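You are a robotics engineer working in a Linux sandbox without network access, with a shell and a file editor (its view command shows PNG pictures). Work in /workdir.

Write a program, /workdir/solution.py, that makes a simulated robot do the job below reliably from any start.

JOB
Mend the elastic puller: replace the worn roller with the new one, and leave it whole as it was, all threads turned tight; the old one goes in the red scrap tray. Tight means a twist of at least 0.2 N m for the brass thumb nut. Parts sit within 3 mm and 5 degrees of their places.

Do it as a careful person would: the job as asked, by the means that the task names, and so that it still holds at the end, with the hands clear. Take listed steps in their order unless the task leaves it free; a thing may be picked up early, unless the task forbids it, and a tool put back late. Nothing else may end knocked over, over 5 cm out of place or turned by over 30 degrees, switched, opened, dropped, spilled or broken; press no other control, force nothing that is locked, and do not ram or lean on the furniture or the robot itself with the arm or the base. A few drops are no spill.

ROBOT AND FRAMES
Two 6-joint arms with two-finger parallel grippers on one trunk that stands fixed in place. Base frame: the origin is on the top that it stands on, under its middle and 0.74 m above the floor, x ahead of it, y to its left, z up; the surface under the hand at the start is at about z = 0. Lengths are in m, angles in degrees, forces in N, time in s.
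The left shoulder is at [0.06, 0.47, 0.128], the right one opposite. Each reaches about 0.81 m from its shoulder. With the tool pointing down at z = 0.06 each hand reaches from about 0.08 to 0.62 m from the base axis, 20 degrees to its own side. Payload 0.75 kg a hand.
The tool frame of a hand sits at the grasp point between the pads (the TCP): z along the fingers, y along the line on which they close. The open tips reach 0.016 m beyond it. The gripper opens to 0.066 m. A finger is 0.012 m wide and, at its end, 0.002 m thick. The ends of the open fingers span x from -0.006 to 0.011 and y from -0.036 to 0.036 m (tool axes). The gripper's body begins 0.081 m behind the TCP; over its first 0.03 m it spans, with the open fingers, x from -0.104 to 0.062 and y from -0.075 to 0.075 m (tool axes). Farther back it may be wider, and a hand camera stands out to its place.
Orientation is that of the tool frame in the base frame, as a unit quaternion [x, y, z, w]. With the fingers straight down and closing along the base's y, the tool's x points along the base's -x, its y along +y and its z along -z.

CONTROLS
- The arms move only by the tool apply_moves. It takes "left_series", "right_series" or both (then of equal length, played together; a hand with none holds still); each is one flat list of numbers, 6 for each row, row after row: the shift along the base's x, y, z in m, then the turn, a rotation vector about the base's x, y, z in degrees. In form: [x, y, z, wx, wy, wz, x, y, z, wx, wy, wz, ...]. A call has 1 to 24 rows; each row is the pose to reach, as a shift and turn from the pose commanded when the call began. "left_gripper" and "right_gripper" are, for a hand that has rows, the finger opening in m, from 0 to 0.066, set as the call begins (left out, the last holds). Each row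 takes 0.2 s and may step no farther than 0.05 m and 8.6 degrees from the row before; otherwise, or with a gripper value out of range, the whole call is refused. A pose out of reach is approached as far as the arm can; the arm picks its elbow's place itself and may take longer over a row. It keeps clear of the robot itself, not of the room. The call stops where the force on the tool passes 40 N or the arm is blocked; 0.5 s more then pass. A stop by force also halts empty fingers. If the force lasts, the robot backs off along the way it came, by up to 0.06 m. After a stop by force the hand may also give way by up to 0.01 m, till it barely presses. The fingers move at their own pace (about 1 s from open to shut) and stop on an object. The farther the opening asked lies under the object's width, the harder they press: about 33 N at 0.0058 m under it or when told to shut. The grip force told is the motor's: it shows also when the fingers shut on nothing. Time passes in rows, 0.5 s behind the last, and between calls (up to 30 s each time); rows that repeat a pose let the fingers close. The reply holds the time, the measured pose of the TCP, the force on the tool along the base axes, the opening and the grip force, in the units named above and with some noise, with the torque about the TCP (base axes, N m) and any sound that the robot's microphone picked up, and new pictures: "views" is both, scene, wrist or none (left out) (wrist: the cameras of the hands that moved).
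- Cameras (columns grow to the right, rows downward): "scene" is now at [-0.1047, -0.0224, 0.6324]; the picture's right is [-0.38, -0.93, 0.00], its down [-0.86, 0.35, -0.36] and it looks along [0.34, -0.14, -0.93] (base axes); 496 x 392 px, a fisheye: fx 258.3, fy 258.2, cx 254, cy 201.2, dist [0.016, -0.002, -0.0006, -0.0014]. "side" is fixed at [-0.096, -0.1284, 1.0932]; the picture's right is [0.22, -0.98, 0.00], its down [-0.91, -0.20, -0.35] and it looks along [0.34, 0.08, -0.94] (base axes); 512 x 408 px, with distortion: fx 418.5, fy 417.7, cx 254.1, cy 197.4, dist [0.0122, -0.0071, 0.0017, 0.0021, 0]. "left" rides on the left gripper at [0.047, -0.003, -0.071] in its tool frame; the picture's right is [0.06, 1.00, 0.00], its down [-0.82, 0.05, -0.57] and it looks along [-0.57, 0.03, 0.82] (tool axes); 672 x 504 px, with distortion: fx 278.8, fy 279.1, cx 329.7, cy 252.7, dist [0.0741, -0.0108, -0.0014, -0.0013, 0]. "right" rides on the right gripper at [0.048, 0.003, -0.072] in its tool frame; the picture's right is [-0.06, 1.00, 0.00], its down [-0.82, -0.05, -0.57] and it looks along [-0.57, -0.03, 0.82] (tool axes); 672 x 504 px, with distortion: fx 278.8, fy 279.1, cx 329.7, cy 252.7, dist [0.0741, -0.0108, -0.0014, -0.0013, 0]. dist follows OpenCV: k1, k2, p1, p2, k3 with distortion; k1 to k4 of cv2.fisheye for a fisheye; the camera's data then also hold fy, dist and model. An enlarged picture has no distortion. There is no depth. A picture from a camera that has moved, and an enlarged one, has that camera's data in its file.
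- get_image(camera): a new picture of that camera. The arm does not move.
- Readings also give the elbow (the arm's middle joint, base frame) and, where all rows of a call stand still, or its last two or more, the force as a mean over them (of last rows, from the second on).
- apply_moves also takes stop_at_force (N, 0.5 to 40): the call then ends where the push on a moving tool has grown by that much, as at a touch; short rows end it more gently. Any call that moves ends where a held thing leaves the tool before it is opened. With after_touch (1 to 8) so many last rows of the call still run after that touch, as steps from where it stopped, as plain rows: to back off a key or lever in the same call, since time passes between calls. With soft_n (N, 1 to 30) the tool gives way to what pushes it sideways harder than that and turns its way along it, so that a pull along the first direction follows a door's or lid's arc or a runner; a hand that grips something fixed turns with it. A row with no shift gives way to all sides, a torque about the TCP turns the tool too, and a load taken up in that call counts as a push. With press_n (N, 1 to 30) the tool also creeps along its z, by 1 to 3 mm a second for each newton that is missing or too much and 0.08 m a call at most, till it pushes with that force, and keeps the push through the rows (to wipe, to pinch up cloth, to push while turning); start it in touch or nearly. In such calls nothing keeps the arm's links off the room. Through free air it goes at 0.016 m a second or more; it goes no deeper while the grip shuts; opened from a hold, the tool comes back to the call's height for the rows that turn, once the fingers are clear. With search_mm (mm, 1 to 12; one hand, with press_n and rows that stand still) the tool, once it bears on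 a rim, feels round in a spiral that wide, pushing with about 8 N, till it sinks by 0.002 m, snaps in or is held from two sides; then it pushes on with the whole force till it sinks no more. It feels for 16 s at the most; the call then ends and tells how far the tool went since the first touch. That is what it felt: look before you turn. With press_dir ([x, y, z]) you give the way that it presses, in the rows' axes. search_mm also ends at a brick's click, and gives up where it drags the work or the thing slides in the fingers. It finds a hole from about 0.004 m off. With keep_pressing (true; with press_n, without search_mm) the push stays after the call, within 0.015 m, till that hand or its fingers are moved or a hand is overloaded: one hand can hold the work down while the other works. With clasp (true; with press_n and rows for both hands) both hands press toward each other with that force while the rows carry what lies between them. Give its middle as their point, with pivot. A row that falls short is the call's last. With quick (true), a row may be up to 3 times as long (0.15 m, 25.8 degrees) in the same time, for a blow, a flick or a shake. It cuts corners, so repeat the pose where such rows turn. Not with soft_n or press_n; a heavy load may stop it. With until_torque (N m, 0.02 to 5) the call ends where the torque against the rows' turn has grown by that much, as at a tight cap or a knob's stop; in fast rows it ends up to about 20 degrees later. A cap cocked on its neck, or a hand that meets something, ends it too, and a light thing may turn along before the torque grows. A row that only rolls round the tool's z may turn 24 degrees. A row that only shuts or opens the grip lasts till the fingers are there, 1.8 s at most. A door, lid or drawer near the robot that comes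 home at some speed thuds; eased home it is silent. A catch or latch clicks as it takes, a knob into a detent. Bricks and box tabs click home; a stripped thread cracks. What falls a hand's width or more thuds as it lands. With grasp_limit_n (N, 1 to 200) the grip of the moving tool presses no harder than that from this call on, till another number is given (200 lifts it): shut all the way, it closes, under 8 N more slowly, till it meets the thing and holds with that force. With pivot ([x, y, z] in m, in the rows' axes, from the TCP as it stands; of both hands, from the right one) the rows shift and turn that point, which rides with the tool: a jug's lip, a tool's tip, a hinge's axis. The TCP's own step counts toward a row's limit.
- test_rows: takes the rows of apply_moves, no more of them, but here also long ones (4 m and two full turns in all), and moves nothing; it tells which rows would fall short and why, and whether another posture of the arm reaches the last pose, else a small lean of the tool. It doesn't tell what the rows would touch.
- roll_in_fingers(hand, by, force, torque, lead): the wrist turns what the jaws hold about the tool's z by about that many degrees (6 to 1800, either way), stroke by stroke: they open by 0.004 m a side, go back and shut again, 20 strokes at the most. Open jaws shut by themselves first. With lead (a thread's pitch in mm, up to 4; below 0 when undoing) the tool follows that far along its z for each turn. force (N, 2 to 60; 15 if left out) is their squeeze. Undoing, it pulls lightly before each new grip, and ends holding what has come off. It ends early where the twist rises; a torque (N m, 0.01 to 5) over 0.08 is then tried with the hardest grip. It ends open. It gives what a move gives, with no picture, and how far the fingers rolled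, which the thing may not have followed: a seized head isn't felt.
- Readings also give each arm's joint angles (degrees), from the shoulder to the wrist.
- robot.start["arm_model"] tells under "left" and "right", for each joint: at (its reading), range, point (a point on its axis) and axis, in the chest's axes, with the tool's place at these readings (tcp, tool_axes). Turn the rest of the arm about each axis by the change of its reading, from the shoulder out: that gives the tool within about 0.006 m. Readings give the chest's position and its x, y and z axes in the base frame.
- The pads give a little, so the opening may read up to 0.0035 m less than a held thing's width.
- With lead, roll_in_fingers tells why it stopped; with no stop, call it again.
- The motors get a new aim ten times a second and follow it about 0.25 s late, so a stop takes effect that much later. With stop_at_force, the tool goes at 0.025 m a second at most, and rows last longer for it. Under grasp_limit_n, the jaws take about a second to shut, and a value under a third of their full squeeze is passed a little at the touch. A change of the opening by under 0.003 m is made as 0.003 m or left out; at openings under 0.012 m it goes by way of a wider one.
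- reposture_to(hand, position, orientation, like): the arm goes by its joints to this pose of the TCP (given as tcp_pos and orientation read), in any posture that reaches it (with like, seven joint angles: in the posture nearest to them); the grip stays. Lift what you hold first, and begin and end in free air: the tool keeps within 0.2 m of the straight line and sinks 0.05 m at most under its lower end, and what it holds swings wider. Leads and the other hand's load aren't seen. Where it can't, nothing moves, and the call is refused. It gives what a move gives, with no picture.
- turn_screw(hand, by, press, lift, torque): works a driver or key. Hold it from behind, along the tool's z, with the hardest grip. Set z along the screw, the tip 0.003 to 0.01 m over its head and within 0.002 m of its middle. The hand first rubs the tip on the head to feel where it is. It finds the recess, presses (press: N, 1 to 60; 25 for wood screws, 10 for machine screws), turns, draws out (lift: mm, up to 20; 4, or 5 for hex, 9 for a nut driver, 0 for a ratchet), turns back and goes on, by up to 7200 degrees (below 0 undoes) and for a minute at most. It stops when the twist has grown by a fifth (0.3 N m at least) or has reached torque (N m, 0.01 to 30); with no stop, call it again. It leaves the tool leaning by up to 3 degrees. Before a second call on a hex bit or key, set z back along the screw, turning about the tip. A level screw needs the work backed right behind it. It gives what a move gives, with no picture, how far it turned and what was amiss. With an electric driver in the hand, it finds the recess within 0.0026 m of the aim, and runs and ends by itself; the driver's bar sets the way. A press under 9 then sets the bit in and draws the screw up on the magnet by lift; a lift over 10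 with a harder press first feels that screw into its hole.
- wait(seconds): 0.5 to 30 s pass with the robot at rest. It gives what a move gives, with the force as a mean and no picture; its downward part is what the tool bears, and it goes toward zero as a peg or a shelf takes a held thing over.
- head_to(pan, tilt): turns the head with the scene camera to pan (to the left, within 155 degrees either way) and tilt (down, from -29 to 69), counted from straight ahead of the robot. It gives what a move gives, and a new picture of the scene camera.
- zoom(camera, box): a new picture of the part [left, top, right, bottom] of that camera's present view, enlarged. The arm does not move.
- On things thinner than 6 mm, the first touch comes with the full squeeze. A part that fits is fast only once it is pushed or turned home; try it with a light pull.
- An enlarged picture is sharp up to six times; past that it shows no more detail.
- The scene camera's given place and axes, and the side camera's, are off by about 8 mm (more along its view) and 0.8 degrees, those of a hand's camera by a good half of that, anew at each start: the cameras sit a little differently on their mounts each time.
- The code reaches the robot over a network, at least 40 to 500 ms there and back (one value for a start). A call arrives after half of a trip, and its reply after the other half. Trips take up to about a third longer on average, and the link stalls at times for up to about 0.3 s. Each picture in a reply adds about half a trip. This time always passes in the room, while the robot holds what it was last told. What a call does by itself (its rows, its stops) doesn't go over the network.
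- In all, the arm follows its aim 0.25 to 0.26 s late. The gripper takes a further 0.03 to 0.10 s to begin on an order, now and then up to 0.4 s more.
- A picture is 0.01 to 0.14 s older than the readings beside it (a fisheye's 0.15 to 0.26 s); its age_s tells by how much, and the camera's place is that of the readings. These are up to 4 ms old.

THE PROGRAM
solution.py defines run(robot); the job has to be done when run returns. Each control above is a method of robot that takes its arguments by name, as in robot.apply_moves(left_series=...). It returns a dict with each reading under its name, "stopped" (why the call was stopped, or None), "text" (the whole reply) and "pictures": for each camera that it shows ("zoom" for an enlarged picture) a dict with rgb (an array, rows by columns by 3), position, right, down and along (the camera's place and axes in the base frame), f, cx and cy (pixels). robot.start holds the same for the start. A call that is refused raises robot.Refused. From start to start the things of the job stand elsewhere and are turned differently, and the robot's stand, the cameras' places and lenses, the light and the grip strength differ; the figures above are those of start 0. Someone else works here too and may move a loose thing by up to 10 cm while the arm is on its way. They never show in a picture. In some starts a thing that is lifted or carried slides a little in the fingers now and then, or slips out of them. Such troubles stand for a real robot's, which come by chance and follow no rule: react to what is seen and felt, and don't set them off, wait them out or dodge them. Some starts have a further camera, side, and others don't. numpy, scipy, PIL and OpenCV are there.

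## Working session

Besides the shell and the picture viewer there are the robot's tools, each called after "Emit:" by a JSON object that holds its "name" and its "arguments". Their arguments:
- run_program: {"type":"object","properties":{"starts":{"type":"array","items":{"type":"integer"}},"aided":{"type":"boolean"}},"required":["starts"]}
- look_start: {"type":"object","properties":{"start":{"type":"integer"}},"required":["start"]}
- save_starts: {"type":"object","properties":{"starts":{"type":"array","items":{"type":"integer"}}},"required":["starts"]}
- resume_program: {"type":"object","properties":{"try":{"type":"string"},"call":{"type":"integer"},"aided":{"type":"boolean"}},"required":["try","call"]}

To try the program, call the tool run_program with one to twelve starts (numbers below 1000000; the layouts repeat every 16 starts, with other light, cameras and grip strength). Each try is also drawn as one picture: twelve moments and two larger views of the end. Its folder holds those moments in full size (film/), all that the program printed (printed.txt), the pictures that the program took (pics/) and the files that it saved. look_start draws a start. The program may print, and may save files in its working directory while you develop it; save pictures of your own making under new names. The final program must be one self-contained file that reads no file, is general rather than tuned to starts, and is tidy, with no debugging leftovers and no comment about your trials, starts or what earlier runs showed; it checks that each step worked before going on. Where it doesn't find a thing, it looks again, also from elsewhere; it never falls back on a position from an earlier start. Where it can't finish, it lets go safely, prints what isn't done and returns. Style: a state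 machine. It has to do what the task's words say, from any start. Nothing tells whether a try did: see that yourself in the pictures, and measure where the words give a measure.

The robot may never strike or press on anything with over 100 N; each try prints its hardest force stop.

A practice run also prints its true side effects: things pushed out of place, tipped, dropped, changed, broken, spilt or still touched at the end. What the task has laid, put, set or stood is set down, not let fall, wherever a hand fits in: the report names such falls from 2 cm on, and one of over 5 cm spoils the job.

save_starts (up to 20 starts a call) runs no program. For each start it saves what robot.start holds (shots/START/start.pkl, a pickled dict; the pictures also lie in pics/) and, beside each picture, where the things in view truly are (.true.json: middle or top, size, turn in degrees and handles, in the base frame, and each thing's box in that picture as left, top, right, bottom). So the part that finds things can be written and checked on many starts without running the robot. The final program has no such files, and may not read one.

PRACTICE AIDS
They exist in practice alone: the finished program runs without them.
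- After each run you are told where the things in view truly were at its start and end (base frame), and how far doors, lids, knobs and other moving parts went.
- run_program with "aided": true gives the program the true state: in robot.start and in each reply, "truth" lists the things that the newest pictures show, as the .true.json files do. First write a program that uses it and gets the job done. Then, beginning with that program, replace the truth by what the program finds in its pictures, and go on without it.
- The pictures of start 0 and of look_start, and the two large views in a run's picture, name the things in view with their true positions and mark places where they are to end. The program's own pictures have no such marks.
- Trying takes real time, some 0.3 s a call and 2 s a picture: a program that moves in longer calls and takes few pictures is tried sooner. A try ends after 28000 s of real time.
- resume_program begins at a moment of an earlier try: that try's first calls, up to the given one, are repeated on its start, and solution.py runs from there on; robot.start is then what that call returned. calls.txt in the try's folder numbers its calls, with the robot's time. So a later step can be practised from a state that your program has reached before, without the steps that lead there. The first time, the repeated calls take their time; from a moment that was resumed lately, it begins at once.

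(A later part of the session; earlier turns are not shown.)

```bash
cd /workdir && ls && ls runs | tail -20 && wc -l src/* && cat build.sh && cat dev/chaos.py && cat dev/anom.py
```

```text
build.sh
dev
mont.py
pics
runs
shots
solution.py
src
start0
025_start98
025_start99
026_start98
027_start98
028_start100
029_start99
030_start100
031_start100
032_start200
032_start201
032_start202
032_start203
032_start204
032_start205
032_start206
032_start207
032_start208
032_start209
032_start210
032_start211
  196 src/10_geometry.py
  192 src/20_models.py
  207 src/30_vision.py
  324 src/40_arm.py
  334 src/50_scene.py
  758 src/60_job.py
 2011 total
#!/bin/bash
# build.sh final | build.sh dev [RESUME tuple] [STOP list] [extra file]
cd /workdir
if [ "$1" = final ]; then cat src/*.py > solution.py
else (cat src/*.py dev/hooks.py; echo "RESUME=${2:-None}"; echo "STOP=${3:-[]}"; [ -n "$4" ] && cat $4) > solution.py; fi
python3 -m py_compile solution.py && rm -rf __pycache__
CH={'left':3}
_travel=Job.travel
def travel(j,goal,height=Job.CRUISE):
    h=j.hand;rng=CH.setdefault('rng',np.random.default_rng(int(os.getcwd().split('start')[-1])+SEED))
    name=j.state.__name__
    if j.hold is None or name not in('set_down','put_on') or not CH['left'] or CH.get('part') is j.part or rng.random()>CHANCE: return _travel(j,goal,height)
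    CH['left']-=1;CH['part']=j.part
    def drive(s,route,free=True,**o):
        del Hand.drive;Hand.drive=keep
        k=int(rng.integers(2,max(3,len(route)-2)))
        s.send(list(route[1:k]-s.bias));print('* CHAOS drop',j.part.name,name,s.tool[:3,3])
        s.send(list(route[k:k+3]-s.bias)or[s.aim],j.part.opening+10);s.grip(0)
        raise Setback('dropped on purpose')
    keep=Hand.drive;Hand.drive=drive
    try: _travel(j,goal,height)
    finally: Hand.drive=keep
Job.travel=travel
SEED,CHANCE=0,0.25
import sys,re,glob,numpy as np
# prints only unusual lines of the logs
for run in sys.argv[1:]:
  for f in sorted(glob.glob(f'/workdir/runs/{run}*/log.txt')):
    print('####',f.split('/')[-2]);state=''
    for l in open(f):
        l=l.rstrip();v=[float(x) for x in re.findall(r'-?\d+\.?\d*',l)]
        show=False
        if l.startswith('== END'): print('  ',l,state[state.find('t='):])
        elif l.startswith('=='): state=l
        elif l.startswith('  held'): show=v[0]<0.6 or max(map(abs,v[4:7]))>1.3 or max(map(abs,v[7:10]))>1.5
        elif l.startswith('  locate'): show=v[0]<0.62 or max(map(abs,v[5:8]))>3.5
        elif l.startswith('  slide False'): show=True
        elif l.startswith('  go False'): show=max(map(abs,v[1:3]))>0.9 or abs(v[3])>2
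        elif l.startswith('  !call'): show='pop' not in l and 'snap' not in l
        elif l.startswith('  turn_home'): show=0<v[0]<0.33
        elif l.startswith('  shake'): show=v[0]>2
        elif not l.startswith('  '): show=True
        elif l.startswith('  *'): show=True
        if show: print('  ',state[3:state.find('t=')],'|',l[:170])
```

```bash
cd /workdir && cat src/10_geometry.py src/20_models.py
```

```text
from copy import copy
from itertools import combinations, product

import cv2
import numpy as np
from scipy.spatial import ConvexHull, cKDTree
from scipy.spatial.transform import Rotation

# ---------------------------------------------------------------- geometry
# Lengths are in mm, poses are 4x4 matrices, small motions are [shift, rotation vector].

DEG = np.pi / 180
DOWN = np.diag([-1.0, 1.0, -1.0])
UP = np.array([0.0, 0.0, 1.0])
norm = np.linalg.norm


def rot(vector):
    return cv2.Rodrigues(np.asarray(vector, float))[0]


def rotvec(matrix):
    return Rotation.from_matrix(matrix).as_rotvec()


def pose(place=(0, 0, 0), turn=np.eye(3)):
    out = np.eye(4)
    out[:3, :3], out[:3, 3] = turn, place
    return out


def inv(frame):
    return pose(-frame[:3, :3].T @ frame[:3, 3], frame[:3, :3].T)


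def carry(frame, points):
    return np.asarray(points, float) @ frame[:3, :3].T + frame[:3, 3]


def upright(x, y, z=0.0, yaw=0.0):
    return pose((x, y, z), rot(UP * yaw * DEG))


def hand_down(x, y, z, yaw):
    """Tool pose with the fingers straight down; at yaw 0 they close along the base's y."""
    return pose((x, y, z), rot(UP * yaw * DEG) @ DOWN)


def yaw_of(frame):
    return np.arctan2(-frame[0, 1], frame[1, 1]) / DEG


def tilt_of(frame):
    return np.arccos(np.clip(frame[2, 2], -1, 1)) / DEG


def lean_of(tool):
    """How far a tool leans about the line on which its fingers close; above zero its camera's side is up."""
    return np.arctan2(tool[2, 0], -tool[2, 2]) / DEG


def tipped(angle, axis=(0, 1, 0)):
    return pose(turn=rot(np.multiply(axis, angle * DEG)))


def wrap(angle, period=360.0):
    return (angle + period / 2) % period - period / 2


def raised(frame, height):
    return pose(frame[:3, 3] + UP * height, frame[:3, :3])


def at_height(frame, z):
    return raised(frame, z - frame[2, 3])


def backed(tool, way):
    """A tool's pose on its way out: back along its fingers at first, then straight up."""
    along = min(way, 45.0)
    return raised(tool @ pose(-UP * along), way - along)


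def moved(frame, motion):
    """The frame after a small motion given in its own axes."""
    return frame @ pose(motion[:3], rot(motion[3:]))


def motion_to(frame, other):
    step = inv(frame) @ other
    return np.r_[step[:3, 3], rotvec(step[:3, :3])]


def spread(shift, turn):
    """Information matrix of a pose that is known to so many mm and degrees."""
    return np.diag(1 / np.r_[np.broadcast_to(shift, 3), np.broadcast_to(turn, 3) * DEG] ** 2)


class Solid:
    """A convex lump that hides what lies behind it."""

    def __init__(self, corners):
        self.corners = np.asarray(corners, float)
        self.planes = np.unique(ConvexHull(self.corners).equations.round(5), axis=0)

    def hides(self, eye, points, margin):
        start = points @ self.planes[:, :3].T + self.planes[:, 3] - margin
        rate = (eye - points) @ self.planes[:, :3].T
        rate[np.abs(rate) < 1e-9] = 1e-9
        at = -start / rate
        enter = np.where(rate < 0, at, 0).max(1).clip(0)
        leave = np.where(rate > 0, at, 1).min(1).clip(None, 1)
        return enter < leave

    def distance(self, points):
        return (points @ self.planes[:, :3].T + self.planes[:, 3]).max(1)


class Shape:
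    """A rigid thing as solids, and the edges by which it is recognised.

    Of a `plain` one only the contour is sure to show, and the curves whose numbers are in `marks`.
    """

    def __init__(self, plain=False, marks=()):
        self.solids, self.curves, self.barrels, self.plain, self.marks = [], [], [], plain, marks

    def line(self, a, b, step=2.0):
        a, b = np.array(a, float), np.array(b, float)
        count = max(2, int(norm(b - a) / step + 0.37))
        share = (np.arange(count)[:, None] + 0.5) / count
        self.curves.append((a + share * (b - a), np.tile((b - a) / norm(b - a), (count, 1))))
        return self

    def ring(self, radius, z, x=0.0, y=0.0):
        angle = np.linspace(0, 2 * np.pi, 24 if radius < 7 else 64, endpoint=False)
        cos, sin, zero = np.cos(angle), np.sin(angle), 0 * angle
        self.curves.append((np.c_[x + radius * cos, y + radius * sin, z + zero], np.c_[-sin, cos, zero]))
        return self

    def cylinder(self, radius, low, high, x=0.0, y=0.0, edges=("top", "foot", "sides")):
        angle = np.linspace(0, 2 * np.pi, 24, endpoint=False)
        self.solids.append(Solid([(x + radius * np.cos(a), y + radius * np.sin(a), z)
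                                  for a in angle for z in (low, high)]))
        if "top" in edges:
            self.ring(radius, high, x, y)
        if "foot" in edges:
            self.ring(radius, low, x, y)
        if "sides" in edges:
            self.barrels.append((x, y, radius, low, high))
        return self

    def rectangle(self, xs, ys, z, corner=1.5, step=2.0):
        for x in xs:
            self.line((x, min(ys) + corner, z), (x, max(ys) - corner, z), step)
        for y in ys:
            self.line((min(xs) + corner, y, z), (max(xs) - corner, y, z), step)
        return self

    def box(self, xs, ys, zs):
        self.solids.append(Solid([(x, y, z) for x in xs for y in ys for z in zs]))
        return self

    def plus(self, other, at):
        """This shape together with another one that is shifted by `at`."""
        both, at = Shape(), np.asarray(at, float)
        both.solids = self.solids + [Solid(s.corners + at) for s in other.solids]
        both.curves = self.curves + [(p + at, t) for p, t in other.curves]
        both.barrels = self.barrels + [(x + at[0], y + at[1], r, lo + at[2], hi + at[2])
                                       for x, y, r, lo, hi in other.barrels]
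        return both

    def outline(self, eye):
        """Points, tangents and curve numbers of all edges, the barrels' sides as seen from `eye`."""
        curves = list(self.curves)
        for x, y, radius, low, high in self.barrels:
            away = max(np.hypot(eye[0] - x, eye[1] - y), radius)
            count = max(2, int((high - low) / 1.5 + 0.37))
            zs = low + (np.arange(count) + 1) / (count + 1) * (high - low)
            for side in (-1, 1):
                angle = np.arctan2(eye[1] - y, eye[0] - x) + side * np.arccos(radius / away)
                points = np.c_[0 * zs + x + radius * np.cos(angle), 0 * zs + y + radius * np.sin(angle), zs]
                curves.append((points, np.tile(UP, (count, 1))))
        numbers = np.concatenate([np.full(len(p), i) for i, (p, _) in enumerate(curves)])
        return np.vstack([p for p, _ in curves]), np.vstack([t for _, t in curves]), numbers

    def hides(self, eye, points, margin):
        hidden = np.zeros(len(points), bool)
        for solid in self.solids:
            hidden |= solid.hides(eye, points, margin)
        return hidden

    def distance(self, points):
        return np.min([solid.distance(points) for solid in self.solids], axis=0)


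# ---------------------------------------------------------------- the things, as they are made
# The world's frame is the puller's own: origin on the bench under the shaft, y along the bridge,
# the idler on the -x side. A loose thing has its origin in the middle of its underside.

STUD_Y, STUD_TOP, SHAFT_TOP, PLATE_TOP, PULLER_TOP = 54.0, 124.1, 130.0, 63.5, 137.0
TRAY_FLOOR = 4.0
STROKE_LEAD = 1.04
TIP, PAD_X, PAD_Z = 16.0, 3.7, 11.0
WIDE_OPEN = 66.0


def frame_shape():
    shape, xs, ys, feet, square = Shape(), (-51.55, 33.6), (-75.25, 75.25), (-46.0, 28.0), (-5.0, 5.0)
    shape.box(xs, ys, (54.4, PLATE_TOP)).rectangle(xs, ys, PLATE_TOP, 3, 2.5).rectangle(xs, ys, 54.4, 3, 3)
    shape.cylinder(10.9, PLATE_TOP, 89.9, -33.0, edges=["top"]).cylinder(8.0, PLATE_TOP, 65.3, edges=["top"])
    shape.box(square, square, (65.3, 89.1)).rectangle(square, square, 89.1, 0.8, 1.5)
    shape.cylinder(3.9, 91.0, SHAFT_TOP - 1.5, edges=["sides"]).cylinder(2.83, SHAFT_TOP - 1.5, SHAFT_TOP, edges=["top"])
    for side in (-1, 1):
        shape.cylinder(2.65, PLATE_TOP, 94.0, -28.3, side * 44.0, edges=["top", "sides"])
        shape.cylinder(7.83, PLATE_TOP, 106.0, 0, side * STUD_Y, edges=["top", "sides"])
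        shape.cylinder(3.82, 106.0, STUD_TOP - 1, 0, side * STUD_Y, edges=["sides"])
        shape.cylinder(3.02, STUD_TOP - 1, STUD_TOP, 0, side * STUD_Y, edges=["top"])
        shape.box(feet, (side * 68, side * 75.25), (0, 54.4)).box(feet, (side * 68, side * 94.1), (0, 4))
        shape.line((feet[0] + 2, side * 94.1, 4), (feet[1] - 2, side * 94.1, 4), 4)
        for x in feet:
            shape.line((x, side * 80, 4), (x, side * 93, 4), 4)
        for x in (-36.6, 16.0):
            shape.cylinder(5.0, 4, 9.7, x, side * 84.3, edges=[]).ring(2.15, 9.7, x, side * 84.3)
    return shape


def wheel_shape():
    return Shape(plain=True, marks=[0]).ring(4.3, 0).cylinder(14.86, 0, 16.5).cylinder(13.5, 16.5, 18, edges=["top"])


def nut_shape():
    shape = Shape().cylinder(7.5, 0, 8.2, edges=["foot", "sides"]).cylinder(12.67, 8.2, 17.7, edges=["foot", "sides"])
    return shape.cylinder(12.5, 17.7, 18, edges=["top"]).ring(4.46, 18).ring(4.46, 0)


def bridge_shape():
    shape, xs, ys = Shape(), (-13, 13), (-68, 68)
    shape.box(xs, ys, (0, 10)).rectangle(xs, ys, 10, 7).rectangle(xs, ys, 0, 7)
    for z in (0, 10):
        shape.ring(4.36, z).ring(4.23, z, 0, STUD_Y).ring(4.23, z, 0, -STUD_Y)
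    return shape


def flange_shape():
    shape = Shape(plain=True).cylinder(23.0, 0.4, 11.3, edges=["foot", "sides"])
    return shape.cylinder(22.6, 0, 12, edges=["top"]).ring(4.5, 12).ring(4.5, 0)


def roller_shape(radius, edges):
    shape, bore = Shape().cylinder(radius, 0.5, 25.3, edges=edges), (-5.2, 5.2)
    for z in (0, 26):
        shape.ring(13.15, z).rectangle(bore, bore, z, 0.8, 1.0)
    return shape.cylinder(19.45, 0, 26, edges=["top"])


def tray_shape():
    shape, xs, ys = Shape(plain=True), (-54.7, 54.7), (-45.0, 45.0)
    shape.box(xs, ys, (0, TRAY_FLOOR)).rectangle(xs, ys, 30, 8, 3).rectangle(xs, ys, 0, 8, 4)
    for side in (-1, 1):
        shape.box((side * 52, side * 54.7), ys, (0, 30)).box(xs, (side * 42.3, side * 45), (0, 30))
    return shape


def finger_shape(width):
    shape = Shape()
    for side in (-1, 1):
        def at(x, y, z):
            return x, side * (width / 2 + y), z
        shape.line(at(7.6, -0.07, TIP), at(-0.2, -0.07, TIP), 0.5)
        shape.line(at(-1.18, -0.07, TIP), at(-21.61, 5.58, -40), 1.7)
        shape.line(at(8.59, 1.91, TIP), at(14.71, 14.72, -14), 1.2)
    return shape


def finger_corners(width, side):
    tip = [(-1.2, 0, TIP), (8.6, 0, TIP), (8.6, 2, TIP), (-1.2, 2, TIP)]
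    root = [(-29, 7, -60), (21, 7, -60), (24, 34, -60), (-29, 34, -60)]
    return np.array([(x, side * (width / 2 + y), z) for x, y, z in tip + root])


def finger_bulk(width):
    """What the fingers and their rail hide from the hand's camera."""
    shape = Shape().box((-33, 33), (-75, 75), (-90, -62))
    for side in (-1, 1):
        shape.solids.append(Solid(finger_corners(width, side)))
        shape.box((-29, 22), (side * (width / 2 + 16), side * 90), (-62, -20))
    return shape


def hand_points(width):
    """Points on the skin of the fingers, the rail, the housing, the camera and the wrist, in the tool's frame."""
    points = [(x, y, z) for x in (-35, 35) for y in (-35, 35) for z in range(-230, -100, 20)]
    for side in (-1, 1):
        corners = finger_corners(width, side)
        for share in (0, 0.06, 0.13, 0.22, 0.33, 0.45, 0.6, 0.8, 1):
            ring = corners[:4] + share * (corners[4:] - corners[:4])
            points += [*ring, *(ring + np.roll(ring, 1, 0)) / 2]
    for xs, ys, zs in (((-33, 33), (-75, 75), [-81]), ((-104, -45), (-28, 28), [-81, -125]), ((38, 62), (-12, 14), [-65])):
        xs, ys = (np.linspace(a, b, int((b - a) / 10) + 2) for a, b in (xs, ys))
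        points += [(x, y, z) for x in xs for y in ys for z in zs]
    return np.array(points)


class Thing:
    """Something loose, which looks the same when turned by `period`.

    `pose` is where it was last seen, or None. Until that is `sure`, it may as well be at one of the `other_poses`.
    """

    def __init__(self, name, shape, colour, half, height, period):
        self.name, self.shape, self.colour = name, shape, colour
        self.half, self.height, self.period = np.broadcast_to(half, 2), height, period
        self.corners = np.vstack([solid.corners for solid in shape.solids])
        self.pose, self.sure, self.other_poses, self.left_at = None, False, [], np.eye(4)

    def spot(self, place):
        """The level frame that lies under the thing's middle and touches it from below."""
        middle = carry(place, UP * self.height / 2)
        return upright(*middle[:2], carry(place, self.corners)[:, 2].min(), yaw_of(place))

    def stood(self, attitude, spot):
        """The thing's pose when it stands on a spot in this attitude."""
        place = spot @ attitude
        return pose((spot - self.spot(place))[:3, 3]) @ place


class Part(Thing):
    """A part of the puller. It is gripped with the TCP at `grasp`; `home` is its place, on a pin that ends at `pin_top`.

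    It is `fitted` while it is on that pin, `lift` over its place, and `fast` once it is seated or tight there.
    A `two_faced` one may go either side up.
    """

    def __init__(self, name, shape, colour, half, height, period, grasp, home, pin_top, two_faced=True):
        super().__init__(name, shape, colour, half, height, period)
        self.grasp, self.home, self.pin_top, self.two_faced = grasp, upright(*home), pin_top, two_faced
        self.width = 2 * self.half[0]
        self.opening = self.width + (9 if period == 90 else 12)
        self.fitted, self.lift, self.fast = True, 0.0, True

    def attitudes(self, step):
        """The ways in which it may lie, about `step` degrees apart, in groups of one tilt."""
        if self.period == 180:
            tilts = [tipped(pitch, (1, 0, 0)) for pitch in range(-60, 61, step)] + [tipped(roll) for roll in (-45, 45, 90)]
            return [[upright(0, 0, 0, yaw) @ tilt for yaw in range(-18, 19, 6)] for tilt in tilts]
        groups = [[upright(0, 0, 0, yaw) for yaw in range(0, self.period + 1, 6)]]
        for tilt in range(step, (90 if self.two_faced else 180) + 1, step):
            yaws = np.linspace(0, 360, 1 + int(360 * np.sin(tilt * DEG) / step), endpoint=False)
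            groups.append([upright(0, 0, 0, yaw) @ tipped(tilt) for yaw in yaws])
        return groups

    def grasp_at(self, place, spin, swing=0.0):
        """The tool's pose for gripping the part at a place: turned by `spin` about its axis and by `swing` off that axis."""
        pad = np.array([PAD_X if abs(swing) > 1 else self.grasp[0], 0, PAD_Z])
        tool = place @ hand_down(0, 0, self.grasp[1] - PAD_Z, spin) @ tipped(swing) @ pose(-pad)
        tips = carry(tool, [finger_corners(self.opening, side)[:4] for side in (-1, 1)])
        return raised(tool, max(0, self.spot(place)[2, 3] + 2 - tips[..., 2].min()))

    def grasps(self, place, leans):
        """Tool poses for gripping it with these leans: a list of (swing, poses), the smallest swing first."""
        if self.period == 180:
            spins = (-90, 90)
        elif abs(place[2, 2]) > 0.96:
            spins = range(-180, 180, 15)
        else:
            spins = np.arctan2(place[2, 1], place[2, 0]) / DEG + np.array([0, 180])
        groups = {}
        for spin in spins:
            for lean in leans:
                swing = wrap(lean - lean_of(place @ hand_down(0, 0, 0, spin)))
                groups.setdefault(5 * round(abs(swing) / 5), []).append(self.grasp_at(place, spin, swing))
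        return sorted(groups.items())


def make_parts():
    """The wheel, two nuts, the bridge, the flange, the worn roller and the new one."""
    parts = [Part("hand wheel", wheel_shape(), "black", 14.9, 18, 0, (2.0, 18), (0, 0, 119), SHAFT_TOP, False)]
    for name, y in (("right thumb nut", -STUD_Y), ("left thumb nut", STUD_Y)):
        parts.append(Part(name, nut_shape(), "yellow", 12.7, 18, 0, (0.0, 23), (0, y, 116), STUD_TOP, False))
    parts.append(Part("bridge", bridge_shape(), "blue", (13, 68), 10, 180, (3.0, 18), (0, 0, 106), SHAFT_TOP))
    parts.append(Part("flange", flange_shape(), "white", 23, 12, 0, (2.5, 18), (0, 0, 92), SHAFT_TOP))
    parts.append(Part("worn roller", roller_shape(19.45, ["foot"]), "brown", 19.5, 26, 90, (2.0, 28), (0, 0, 66), SHAFT_TOP))
    parts.append(Part("new roller", roller_shape(19.95, ["foot", "sides"]), "orange", 20, 26, 90, (2.0, 28), (0, 0, 66), SHAFT_TOP))
    parts[-1].fitted = parts[-1].fast = False
    return parts
```

```bash
cd /workdir && cat src/30_vision.py src/40_arm.py
```

```text
# ---------------------------------------------------------------- pictures

class View:
    """One picture with its lens, and its camera's pose as the robot tells it."""

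    def __init__(self, picture):
        self.rgb = picture["rgb"]
        self.height, self.width = self.rgb.shape[:2]
        self.focal = np.array([picture["f"], picture.get("fy", picture["f"])], float)
        self.centre = np.array([picture["cx"], picture["cy"]], float)
        self.fisheye = picture.get("model") == "fisheye"
        self.dist = np.array(picture.get("dist", np.zeros(5)), float)
        axes = np.c_[picture["right"], picture["down"], picture["along"]]
        self.told = pose(np.array(picture["position"]) * 1000, Rotation.from_matrix(axes).as_matrix())
        self.smooth = cv2.GaussianBlur(self.rgb.astype(np.float32), (0, 0), 0.6)
        self.set_tone(np.log(self.smooth + 120))

    def set_tone(self, tone):
        """`tone` is the picture in which edges are sought; `grain` holds the cosine and sine of twice their direction."""
        soft = cv2.GaussianBlur(tone, (0, 0), 1.2)
        gx, gy = (cv2.Sobel(soft, cv2.CV_32F, *order) / 8 for order in ((1, 0), (0, 1)))
        xx, xy, yy = (gx * gx).sum(2), (gx * gy).sum(2), (gy * gy).sum(2)
        power = xx + yy + 1e-9
        clear = ((np.sqrt(power) - 0.008) / 0.035).clip(0, 1) / power
        self.tone, self.grain = tone, [cv2.GaussianBlur(m * clear, (0, 0), 1.2) for m in (xx - yy, 2 * xy)]

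    def by_redness(self):
        """The same view with edges only where the red changes."""
        view = copy(self)
        redness = np.log((self.smooth[..., :1] + 10) / (self.smooth[..., 1:].mean(2, keepdims=True) + 10))
        view.set_tone(0.5 * redness.clip(0.1, 0.55).repeat(3, 2))
        return view

    def project(self, points):
        """Pixels of points that are given in the camera's frame."""
        points = np.atleast_2d(points)
        depth = np.maximum(points[:, 2], 1e-3)
        x, y = points[:, 0] / depth, points[:, 1] / depth
        r2 = x * x + y * y
        if self.fisheye:
            r = np.sqrt(r2) + 1e-12
            angle = np.arctan(r)
            scale = angle * (1 + sum(k * angle ** (2 * i + 2) for i, k in enumerate(self.dist[:4]))) / r
            return np.c_[x * scale, y * scale] * self.focal + self.centre
        k1, k2, p1, p2, k3 = self.dist
        r2 = np.minimum(r2, 4.0)
        scale = 1 + r2 * (k1 + r2 * (k2 + r2 * k3))
        return np.c_[x * scale + 2 * p1 * x * y + p2 * (r2 + 2 * x * x),
                     y * scale + p1 * (r2 + 2 * y * y) + 2 * p2 * x * y] * self.focal + self.centre

    def rays(self, pixels):
        """Lines of sight, in the camera's frame, through these pixels."""
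        pixels = np.asarray(pixels, float).reshape(-1, 1, 2)
        lens = np.array([[self.focal[0], 0, self.centre[0]], [0, self.focal[1], self.centre[1]], [0, 0, 1]])
        undo = cv2.fisheye.undistortPoints if self.fisheye else cv2.undistortPoints
        flat = undo(pixels, lens, self.dist[:4] if self.fisheye else self.dist).reshape(-1, 2)
        return np.c_[flat, np.ones(len(flat))]

    def on_level(self, camera, pixels, z):
        """Where these pixels lie if they show something at height z."""
        rays = self.rays(pixels) @ camera[:3, :3].T
        return camera[:3, 3] + rays * ((z - camera[2, 3]) / np.minimum(rays[:, 2:], -1e-3))

    def shows(self, pixels, border=3):
        return ((pixels >= border) & (pixels <= [self.width - 1 - border, self.height - 1 - border])).all(-1)

    @staticmethod
    def sample(image, pixels):
        pixels = pixels.astype(np.float32)
        return cv2.remap(image, pixels[..., 0], pixels[..., 1], cv2.INTER_LINEAR, borderMode=cv2.BORDER_REPLICATE)


class Outline:
    """The edges of a shape that a view should show, with their pixels and normals."""

    def __init__(self, view, shape, seen, covers=()):
        eye = inv(seen)[:3, 3]
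        points, tangents, numbers = shape.outline(eye)
        ahead = carry(seen, points)
        pixels = view.project(ahead)
        along = view.project(carry(seen, points + 0.05 * tangents)) - pixels
        stretch = norm(along, axis=1) + 1e-12
        along /= stretch[:, None]
        keep = view.shows(pixels, 5) & (ahead[:, 2] > 25) & (stretch * ahead[:, 2] > 0.012 * view.focal[0])
        keep[keep] = ~shape.hides(eye, points[keep], -0.15)
        for cover, where, margin in covers:
            back = inv(where)
            keep[keep] = ~cover.hides(back[:3, 3], carry(back, ahead[keep]), margin)
        index = np.flatnonzero(keep)
        crowded = np.zeros(len(points), bool)
        if len(index):
            a, b = index[cKDTree(pixels[index]).query_pairs(3.0, output_type="ndarray")].T
            twins = (numbers[a] != numbers[b]) & (np.abs((along[a] * along[b]).sum(1)) > 0.8)
            crowded[a[twins]] = crowded[b[twins]] = True
        self.index, self.numbers, self.crowded = index, numbers[index], crowded[index]
        self.points, self.pixels, self.along = points[index], pixels[index], along[index]
        self.normals = self.along[:, ::-1] * [1, -1]

    def contour(self, view, shape, seen):
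        """Which of the points have the background on one side."""
        back = inv(seen)
        beside = [carry(back, 2000 * view.rays(self.pixels + side * self.normals)) for side in (-2, 2)]
        return ~(shape.hides(back[:3, 3], beside[0], 0) & shape.hides(back[:3, 3], beside[1], 0))

    def match(self, view, reach):
        """For each point: how far along its normal the likeliest edge lies, and how clear it is (0 to 1)."""
        steps = np.arange(-reach - 1.5, reach + 1.51, 0.5)
        spots = self.pixels[:, None] + steps[None, :, None] * self.normals[:, None]
        profile = sum(view.sample(view.tone, spots + side * self.along[:, None]) for side in (-1.2, 0, 1.2)) / 3
        slope = norm(profile[:, 3:] - profile[:, :-3], axis=2)
        where = (steps[3:] + steps[:-3])[1:-1] / 2
        left, middle, right = slope[:, :-2], slope[:, 1:-1], slope[:, 2:]
        merit = np.sqrt(middle) * (middle >= left) * (middle > right) * np.exp(-0.7 * (where / reach) ** 2)
        rows, best = np.arange(len(merit)), merit.argmax(1)
        left, middle, right = left[rows, best], middle[rows, best], right[rows, best]
        offset = where[best] + (0.25 * (left - right) / np.minimum(left - 2 * middle + right, -1e-6)).clip(-0.3, 0.3)
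        return offset, ((middle - 0.025) / 0.05).clip(0, 1) * (merit[rows, best] > 0)


class Fit:
    """Fits a shape's pose in the camera's frame (`seen`) to the edges of a view.

    `share` is the part of the expected edges that was found, `all_round` that part in the direction where it is least,
    and `info` what the picture alone tells of the pose.
    """

    def __init__(self, view, shape, guess, prior, covers=(), reaches=(7, 4, 2.5, 1.5), begin=None):
        self.seen = guess if begin is None else begin
        self.share, self.all_round, self.count, self.info = 0.0, 0.0, 0.0, np.zeros((6, 6))
        self.enough = 0.42 if shape.plain else 0.6
        for reach in reaches:
            outline = Outline(view, shape, self.seen, covers)
            if len(outline.points) < 12:
                return
            offset, clear = outline.match(view, reach)
            found = outline.pixels + offset[:, None] * outline.normals
            weight = clear * np.where(outline.crowded, 0.15, 1.0) / (0.7 + 0.15 * reach) ** 2
            for scale in (1.0, 0.7, 0.45, 0.3):
                miss = self.miss(view, outline, found, self.seen)
                slopes = np.array([(self.miss(view, outline, found, moved(self.seen, 1e-4 * e)) - miss) / 1e-4
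                                   for e in np.eye(6)]).T
                trust = weight / (1 + (miss / (scale * reach + 0.15)) ** 2) ** 2
                self.info = slopes.T @ (slopes * trust[:, None])
                pull = prior @ motion_to(self.seen, guess) - slopes.T @ (trust * miss)
                self.seen = moved(self.seen, np.linalg.solve(self.info + prior, pull))
        self.outline, self.found = outline, found
        self.hits = clear * (np.abs(self.miss(view, outline, found, self.seen)) < 0.9)
        sure = np.ones(len(clear), bool)
        if shape.plain:
            sure = outline.contour(view, shape, self.seen) | np.isin(outline.numbers, shape.marks)
        self.count, self.share = self.hits.sum(), self.hits[sure].sum() / max(sure.sum(), 12)
        angles = np.arange(0, 180, 30) * DEG
        facing = (outline.normals[sure] @ [np.cos(angles), np.sin(angles)]) ** 6
        self.all_round = (self.hits[sure] @ facing / (facing.sum(0) + 1)).min()

    @property
    def sound(self):
        return self.share > self.enough

    @staticmethod
    def miss(view, outline, found, seen):
        return ((view.project(carry(seen, outline.points)) - found) * outline.normals).sum(1)


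def likely_poses(view, shape, guesses, radius, covers, count):
    """Slides the expected outlines up to `radius` pixels over the view; gives the best pairs of guess and slid pose."""
    maps = [np.pad(grain, radius) for grain in view.grain]
    size, ranked = 2 * radius + 1, []
    for guess in guesses:
        outline = Outline(view, shape, guess, covers)
        if len(outline.points) < 12:
            continue
        score = np.zeros((size, size), np.float32)
        for (u, v), (nx, ny) in zip(outline.pixels.round().astype(int), outline.normals):
            score += (nx * nx - ny * ny) * maps[0][v:v + size, u:u + size] + 2 * nx * ny * maps[1][v:v + size, u:u + size]
        middle = carry(guess, outline.points).mean(0)
        for _ in range(count):
            _, merit, _, (u, v) = cv2.minMaxLoc(score)
            cv2.circle(score, (u, v), 5, -1e6, -1)
            ray = view.rays(view.project(middle) + [u - radius, v - radius])[0]
            ranked.append((merit, guess, pose(turn=rot(np.cross(middle / norm(middle), ray / norm(ray)))) @ guess))
    return [entry[1:] for entry in sorted(ranked, key=lambda entry: -entry[0])[:count]]


def search(view, shape, guesses, prior, radius, covers=(), count=3):
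    """The best fit of a shape that the view shows within `radius` pixels of one of these guesses."""
    pairs = likely_poses(view, shape, guesses, radius, covers, count) or [(guesses[0], None)]
    fits = [Fit(view, shape, guess, prior, covers, (9, 6, 4, 2.5, 1.5), begin) for guess, begin in pairs]
    return max(fits, key=lambda fit: fit.count)


def spun(frame, angles):
    return [frame @ upright(0, 0, 0, angle) for angle in angles]


def strongest_shift(view, shape, guess, reach, step):
    """The pose, shifted by up to `reach` mm along each axis, at which a shape's outline has the most contrast."""
    outline, soft = Outline(view, shape, guess), cv2.GaussianBlur(view.tone.mean(2), (0, 0), 1.5)
    steps = np.arange(-reach, reach + 0.1, step)
    shifts = np.array(np.meshgrid(steps, steps, steps)).reshape(3, -1).T
    points = carry(guess, outline.points) + shifts[:, None]
    pixels = view.project(points.reshape(-1, 3)).reshape(len(shifts), -1, 2)
    contrast = view.sample(soft, pixels + 2.5 * outline.normals) - view.sample(soft, pixels - 2.5 * outline.normals)
    merit = sum(np.abs(contrast[:, outline.numbers == number].mean(1)) for number in set(outline.numbers))
    return pose(shifts[merit.argmax()]) @ guess


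# ---------------------------------------------------------------- the arm

class Setback(Exception):
    """A step did not work as planned."""


class Chain:
    """The right arm's joints, as the robot describes them."""

    JOINTS = [0, 1, 3, 4, 5, 6]

    def __init__(self, start):
        model, chest = start["arm_model"]["right"], np.array(start["chest position"])
        self.home = np.array(model["at"])[self.JOINTS] * DEG
        self.limits = np.array(model["range"])[self.JOINTS] * DEG
        self.points = (np.array(model["point"])[self.JOINTS] + chest) * 1000
        axes = np.array(model["axis"])[self.JOINTS]
        self.axes = axes / norm(axes, axis=1)[:, None]
        self.tool = pose((model["tcp"] + chest) * 1000, Rotation.from_matrix(np.transpose(model["tool_axes"])).as_matrix())
        self.axes[5] = self.tool[:3, 2] * np.sign(self.axes[5] @ self.tool[:3, 2])
        self.points[5] = self.tool[:3, 3]
        self.wrist = carry(inv(self.tool), self.points[4])
        self.stretch = norm(self.points[2] - self.points[1]) + norm(self.points[4] - self.points[2])

    def spare(self, tool):
        """How much farther the wrist could get from the shoulder."""
        return self.stretch - norm(carry(tool, self.wrist) - self.points[1])

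    def forward(self, joints):
        """The tool's pose and the Jacobian."""
        link, axes, points = np.eye(4), [], []
        for axis, point, angle in zip(self.axes, self.points, joints - self.home):
            axes.append(link[:3, :3] @ axis)
            points.append(carry(link, point))
            turn = rot(axis * angle)
            link = link @ pose(point - turn @ point, turn)
        tool = link @ self.tool
        return tool, np.vstack([np.cross(axes, tool[:3, 3] - points).T, np.transpose(axes)])

    def inverse(self, goal, joints):
        for _ in range(40):
            tool, jacobian = self.forward(joints)
            step = np.linalg.lstsq(jacobian, np.r_[(goal - tool)[:3, 3], rotvec(goal[:3, :3] @ tool[:3, :3].T)], None)[0]
            joints = joints + step / max(1.0, np.abs(step).max() / 0.4)
            if np.abs(step).max() < 1e-4:
                return joints
        raise Setback("a pose is out of the arm's reach")


class Calibration:
    """Kalman filter for what the readings leave out: joint offsets, sag, the camera's seat and the base's place."""

    UNITS = np.r_[[DEG] * 8, [1] * 3, [DEG] * 3, [1] * 3, [DEG] * 3]
    DOUBT = np.r_[1, 0.7, 0.7, 3.5, 3.5, 4, 0.15, 0.15, [6] * 3, [0.6] * 3, 15, 15, 2, 0.1, 0.1, 3]
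    DRIFT = np.r_[[0.003] * 3, [0.008] * 3, [0] * 8, [0.03] * 3, [0] * 3]

    def __init__(self, chain, seat, base):
        self.chain, self.told_seat, self.told_base = chain, seat, base
        self.errors, self.doubt = np.zeros(20), np.diag((self.DOUBT * self.UNITS) ** 2)

    def seat(self, errors=None):
        errors = self.errors if errors is None else errors
        return pose(self.told_seat[:3, 3] + errors[8:11], rot(errors[11:14]) @ self.told_seat[:3, :3])

    def base(self, errors=None):
        errors = self.errors if errors is None else errors
        return pose(errors[14:17], rot(errors[17:20])) @ self.told_base

    def offsets(self, joints, errors):
        levers = -self.chain.forward(joints)[1][2, 1:3]
        return errors[:6] + np.r_[0, errors[6:8] * (levers / [430, 330] - 1), 0, 0, 0]

    def tool(self, joints, errors=None):
        """Where the tool truly is in the world at these joint readings."""
        errors = self.errors if errors is None else errors
        return self.base(errors) @ self.chain.forward(joints + self.offsets(joints, errors))[0]

    def joints(self, tool, near):
        """The joint readings at which the tool truly has this pose."""
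        true = self.chain.inverse(inv(self.base()) @ tool, near + self.errors[:6])
        return true - self.offsets(true - self.errors[:6], self.errors)

    def slopes(self, predict):
        now = predict(self.errors)
        return now, np.array([motion_to(now, predict(self.errors + 1e-3 * unit * e)) / (1e-3 * unit)
                              for unit, e in zip(self.UNITS, np.eye(20))]).T

    def expect(self, predict, noise):
        """A pose that the filter predicts, and its information matrix."""
        now, slopes = self.slopes(predict)
        return now, np.linalg.inv(4 * (slopes @ self.doubt @ slopes.T + noise))

    def learn(self, predict, fit, noise):
        before = self.errors
        self.doubt = self.doubt + np.diag((self.DRIFT * self.UNITS) ** 2)
        noise = noise + np.linalg.inv(fit.info + spread(100, 30))
        for _ in range(3):
            now, slopes = self.slopes(predict)
            gain = self.doubt @ slopes.T @ np.linalg.inv(slopes @ self.doubt @ slopes.T + noise)
            self.errors = before + gain @ (motion_to(now, fit.seen) + slopes @ (self.errors - before))
        self.doubt = self.doubt - gain @ slopes @ self.doubt
        self.doubt = (self.doubt + self.doubt.T) / 2


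class Hand:
    """Moves the right hand to true poses in spite of the joints' friction.

    A joint that turns trails its aim by its `band` and rests `bias` off it; both are learnt from free moves.
    """

    BAND = np.array([0.28, 0.65, 0.38, 0.16, 0.16, 0.3]) * DEG
    SPARE = 12.0
    SHAKE = [1.5, -1.4, 1.3, -1.2, 1.1, -1.0, 0.9, -0.8]

    def __init__(self, robot):
        self.robot, self.chain = robot, Chain(robot.start)
        seat = inv(self.told_tool(robot.start)) @ View(robot.start["pictures"]["right"]).told
        self.calibration = Calibration(self.chain, seat, np.eye(4))
        self.bias, self.band = np.zeros(6), self.BAND.copy()
        self.doubt = np.tile(np.diag([0.6, 0.08]) ** 2 * DEG ** 2, (6, 1, 1))
        self.note(robot.start)
        self.aim = self.joints

    @staticmethod
    def told_tool(reply):
        return pose(np.array(reply["right_tcp_pos"]) * 1000, Rotation.from_quat(reply["right_orientation"]).as_matrix())

    @property
    def tool(self):
        return self.calibration.tool(self.joints)

    @property
    def width(self):
        return self.reply["right_width"] * 1000

    @property
    def twist(self):
        """The torque that resists a clockwise turn, with the wrist's friction in it."""
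        return self.reply["right_torque"][2]

    @property
    def push(self):
        return self.reply["right_ft_force"][2]

    def holds(self):
        return self.width > 5 and self.reply["right_finger_force"] > 5

    def heard(self, sound):
        return any(line.startswith("heard") and sound in line for line in self.reply["text"].splitlines())

    def note(self, reply):
        self.reply = reply
        self.joints = self.chain.inverse(self.told_tool(reply), np.array(reply["right_joint angles"])[Chain.JOINTS] * DEG)
        return reply

    def call(self, control, **arguments):
        try:
            return self.note(getattr(self.robot, control)(**arguments))
        except self.robot.Refused as refusal:
            raise Setback(f"{control} was refused: {refusal}") from refusal

    def lose_aim(self):
        """After the robot has steered by itself, all that is known of its aim is that it is near the tool."""
        self.aim = self.joints - self.bias
        self.doubt[:, 0, 0] += (2 * self.BAND) ** 2

    def send(self, aims, width=None, **options):
        """Plays a list of joint aims as rows; tells whether they ran to their end."""
        if width is not None:
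            options["right_gripper"] = float(np.clip(width, 0, WIDE_OPEN)) / 1000
        rows = []
        for before, aim in zip([self.aim, *aims], aims):
            step = self.chain.forward((before + aim) / 2)[1] @ (aim - before)
            most = 16 if np.abs(aim - before)[:5].max() < 1e-9 else 8
            count = int(max(1, np.ceil(norm(step[:3]) / 45), np.ceil(norm(step[3:]) / (most * DEG))))
            rows += [before + (aim - before) * (i + 1) / count for i in range(count)]
        while rows:
            origin, series = self.chain.forward(self.aim)[0], []
            for aim in rows[:24]:
                if np.abs(aim - self.aim).sum() > 170 * DEG and series:
                    break
                row = self.chain.forward(aim)[0]
                series += [*(row - origin)[:3, 3] / 1000, *rotvec(row[:3, :3] @ origin[:3, :3].T) / DEG]
            self.call("apply_moves", right_series=[round(float(v), 6) for v in series], **options)
            self.aim, rows = rows[len(series) // 6 - 1], rows[len(series) // 6:]
            if self.reply["stopped"]:
                self.lose_aim()
                return False
        return True

    def take_aim(self):
        """In free air: sets the robot's own aim to a pose that is known exactly."""
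        tool = self.chain.forward(self.aim)[0]
        like = [float(a) for a in np.insert(self.aim, 2, 0) / DEG]
        self.call("reposture_to", hand="right", position=(tool[:3, 3] / 1000).tolist(), like=like,
                  orientation=Rotation.from_matrix(tool[:3, :3]).as_quat().tolist())

    def roll(self, angle, **options):
        """Turns the last joint alone, to this reading."""
        return self.send([np.r_[self.aim[:5], angle * DEG]], **options)

    def spare(self, tool):
        return self.chain.spare(inv(self.calibration.base()) @ tool)

    def heading(self, tool):
        wrist = carry(inv(self.calibration.base()) @ tool, self.chain.wrist) - self.chain.points[1]
        return np.arctan2(wrist[1], wrist[0]) / DEG

    def last_joint(self, tool):
        """About what the last joint reads at this pose, in degrees."""
        return wrap(self.heading(tool) - yaw_of(inv(self.calibration.base()) @ tool))

    def reaches(self, tool):
        """Whether the arm gets to a pose with its joints well inside their ranges."""
        if self.spare(tool) < self.SPARE or abs(self.last_joint(tool)) > 158:
            return False
        if tilt_of(tool) > 172:
            return True
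        try:
            joints = self.calibration.joints(tool, np.r_[self.heading(tool), 10, 80, 0, 85, self.last_joint(tool)] * DEG)
        except Setback:
            return False
        inside = np.minimum(joints - self.chain.limits[:, 0], self.chain.limits[:, 1] - joints).min() > 8 * DEG
        return inside and joints[4] > 20 * DEG and abs(joints[3]) < 100 * DEG

    def route(self, corners, step):
        """Joint readings along straight lines through these poses; the lines dip where they leave the arm's reach."""
        route, here, last = [self.joints], self.tool, self.last_joint(self.tool)
        for corner in corners:
            shift, spin = (corner - here)[:3, 3], yaw_of(corner) - yaw_of(here)
            lean = rotvec(corner[:3, :3] @ (rot(UP * spin * DEG) @ here[:3, :3]).T)
            roll = self.last_joint(corner) - last
            spin = wrap(spin + roll) - roll
            count = int(max(1, np.ceil(norm(shift) / step), np.ceil((abs(spin) + norm(lean) / DEG) / 6.5)))
            for share in np.arange(1, count + 1) / count:
                tool = pose(here[:3, 3] + share * shift, rot(share * lean) @ rot(UP * share * spin * DEG) @ here[:3, :3])
                while self.spare(tool) < self.SPARE - 3 and tool[2, 3] > 60:
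                    tool = raised(tool, -1)
                route.append(self.calibration.joints(tool, route[-1]))
            here, last = corner, last + roll
        return np.array(route)

    def drive(self, route, free=True, least=0.03 * DEG, **options):
        """Follows a route of joint readings with each turning joint aimed ahead by its band, and ends unstrained."""
        begin, way, aims = self.joints, np.zeros(6), []
        for before, joints in zip(route, route[1:]):
            way = np.where(np.abs(joints - before) > least, np.sign(joints - before), way)
            aims.append(joints - self.bias + way * self.band)
        if not self.send(aims + [aims[-1]] * 2 + [route[-1] - self.bias], **options):
            return False
        self.doubt[:, 0, 0] += (0.02 * np.abs(route[-1] - begin).max()) ** 2 + (0.01 * DEG) ** 2
        for j in np.flatnonzero(way) if free else []:
            miss, slope = self.joints[j] - route[-1][j], np.array([1, -way[j]])
            gain = self.doubt[j] @ slope / (slope @ self.doubt[j] @ slope + (0.12 * DEG) ** 2)
            self.bias[j] += gain[0] * miss
            self.band[j] = np.clip(self.band[j] + gain[1] * miss, 0.4 * self.BAND[j], 2 * self.BAND[j])
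            self.doubt[j] -= np.outer(gain, slope @ self.doubt[j])
        return True

    def glide(self, *corners, step=25.0, free=True, **options):
        if not self.drive(self.route(corners, step), free, **options):
            raise Setback("a move was stopped: " + str(self.reply["stopped"]))

    def shake(self, wiggle=0.0):
        """A dying tremor about the aim, which frees the joints from their friction; the wrist may wiggle with it."""
        aim, tremor = self.aim, self.band * [1, 1, -1, 1, -1, 1]
        rolls = wiggle * np.sin(np.arange(1, len(self.SHAKE) + 1) * 2 * np.pi / len(self.SHAKE))
        return self.send([aim + size * tremor + np.eye(6)[5] * roll for size, roll in zip(self.SHAKE, rolls)] + [aim])

    def settle(self):
        """In free air: finds out anew where the joints rest."""
        self.shake()
        self.bias = self.joints - self.aim
        self.doubt[:, 0, :] = self.doubt[:, :, 0] = 0
        self.doubt[:, 0, 0] = (0.15 * DEG) ** 2

    def go(self, goal, across=1.0, upward=1.5, turn=0.7, point=(0, 0, 0), step=25.0, tries=12):
        """Goes to a pose in free air and corrects until a point of the tool meets it within these mm and degrees."""
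        for _ in range(tries + 1):
            tool = self.tool
            miss = np.r_[carry(goal, point) - carry(tool, point), rotvec(goal[:3, :3] @ tool[:3, :3].T)]
            if norm(miss[:2]) < across and abs(miss[2]) < upward and norm(miss[3:]) < turn * DEG:
                return True
            if norm(miss[:3]) > 5 or norm(miss[3:]) > 2 * DEG:
                self.glide(goal, step=step)
            else:
                self.nudge(miss, [across, across, upward, *[turn * DEG] * 3], point)
        return False

    def nudge(self, motion, leeway, point, free=True):
        """A small motion of a point of the tool, in the world's axes, by as few joints as the leeway allows."""
        turn = self.calibration.base()[:3, :3]
        jacobian = self.chain.forward(self.joints + self.calibration.errors[:6])[1]
        shifts, turns = turn @ jacobian[:3], turn @ jacobian[3:]
        shifts = shifts + np.cross(turns.T, self.tool[:3, :3] @ np.asarray(point, float)).T
        leeway = np.array(leeway)
        steps = self.fewest_turns(np.vstack([shifts, turns]) / leeway[:, None], motion / leeway)
        if not self.drive(np.array([self.joints, self.joints + steps]), free, least=1e-6):
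            raise Setback("a move was stopped: " + str(self.reply["stopped"]))

    @staticmethod
    def fewest_turns(jacobian, miss):
        """Joint steps that mend a miss; as each joint that turns adds scatter, as few as will do."""
        best, cost = np.zeros(6), np.inf
        for pick in range(1, 64):
            used = [j for j in range(6) if pick >> j & 1]
            steps = np.linalg.lstsq(jacobian[:, used], miss, None)[0]
            total = norm(jacobian[:, used] @ steps - miss) ** 2 + 0.3 * norm(jacobian[:, used] * 0.08 * DEG) ** 2
            if total < cost:
                best, cost = np.zeros(6), total
                best[used] = steps
        return best

    def grip(self, width, limit=200.0):
        self.send([self.aim] * 3, width, grasp_limit_n=limit)

    def look(self):
        """A new picture of the hand's camera. Its told place is a second reading of the joints."""
        view = View(self.robot.get_image(camera="right")["pictures"]["right"])
        again = self.chain.inverse(view.told @ inv(self.calibration.told_seat), self.joints)
        self.joints = 0.3 * self.joints + 0.7 * again
        return view
```

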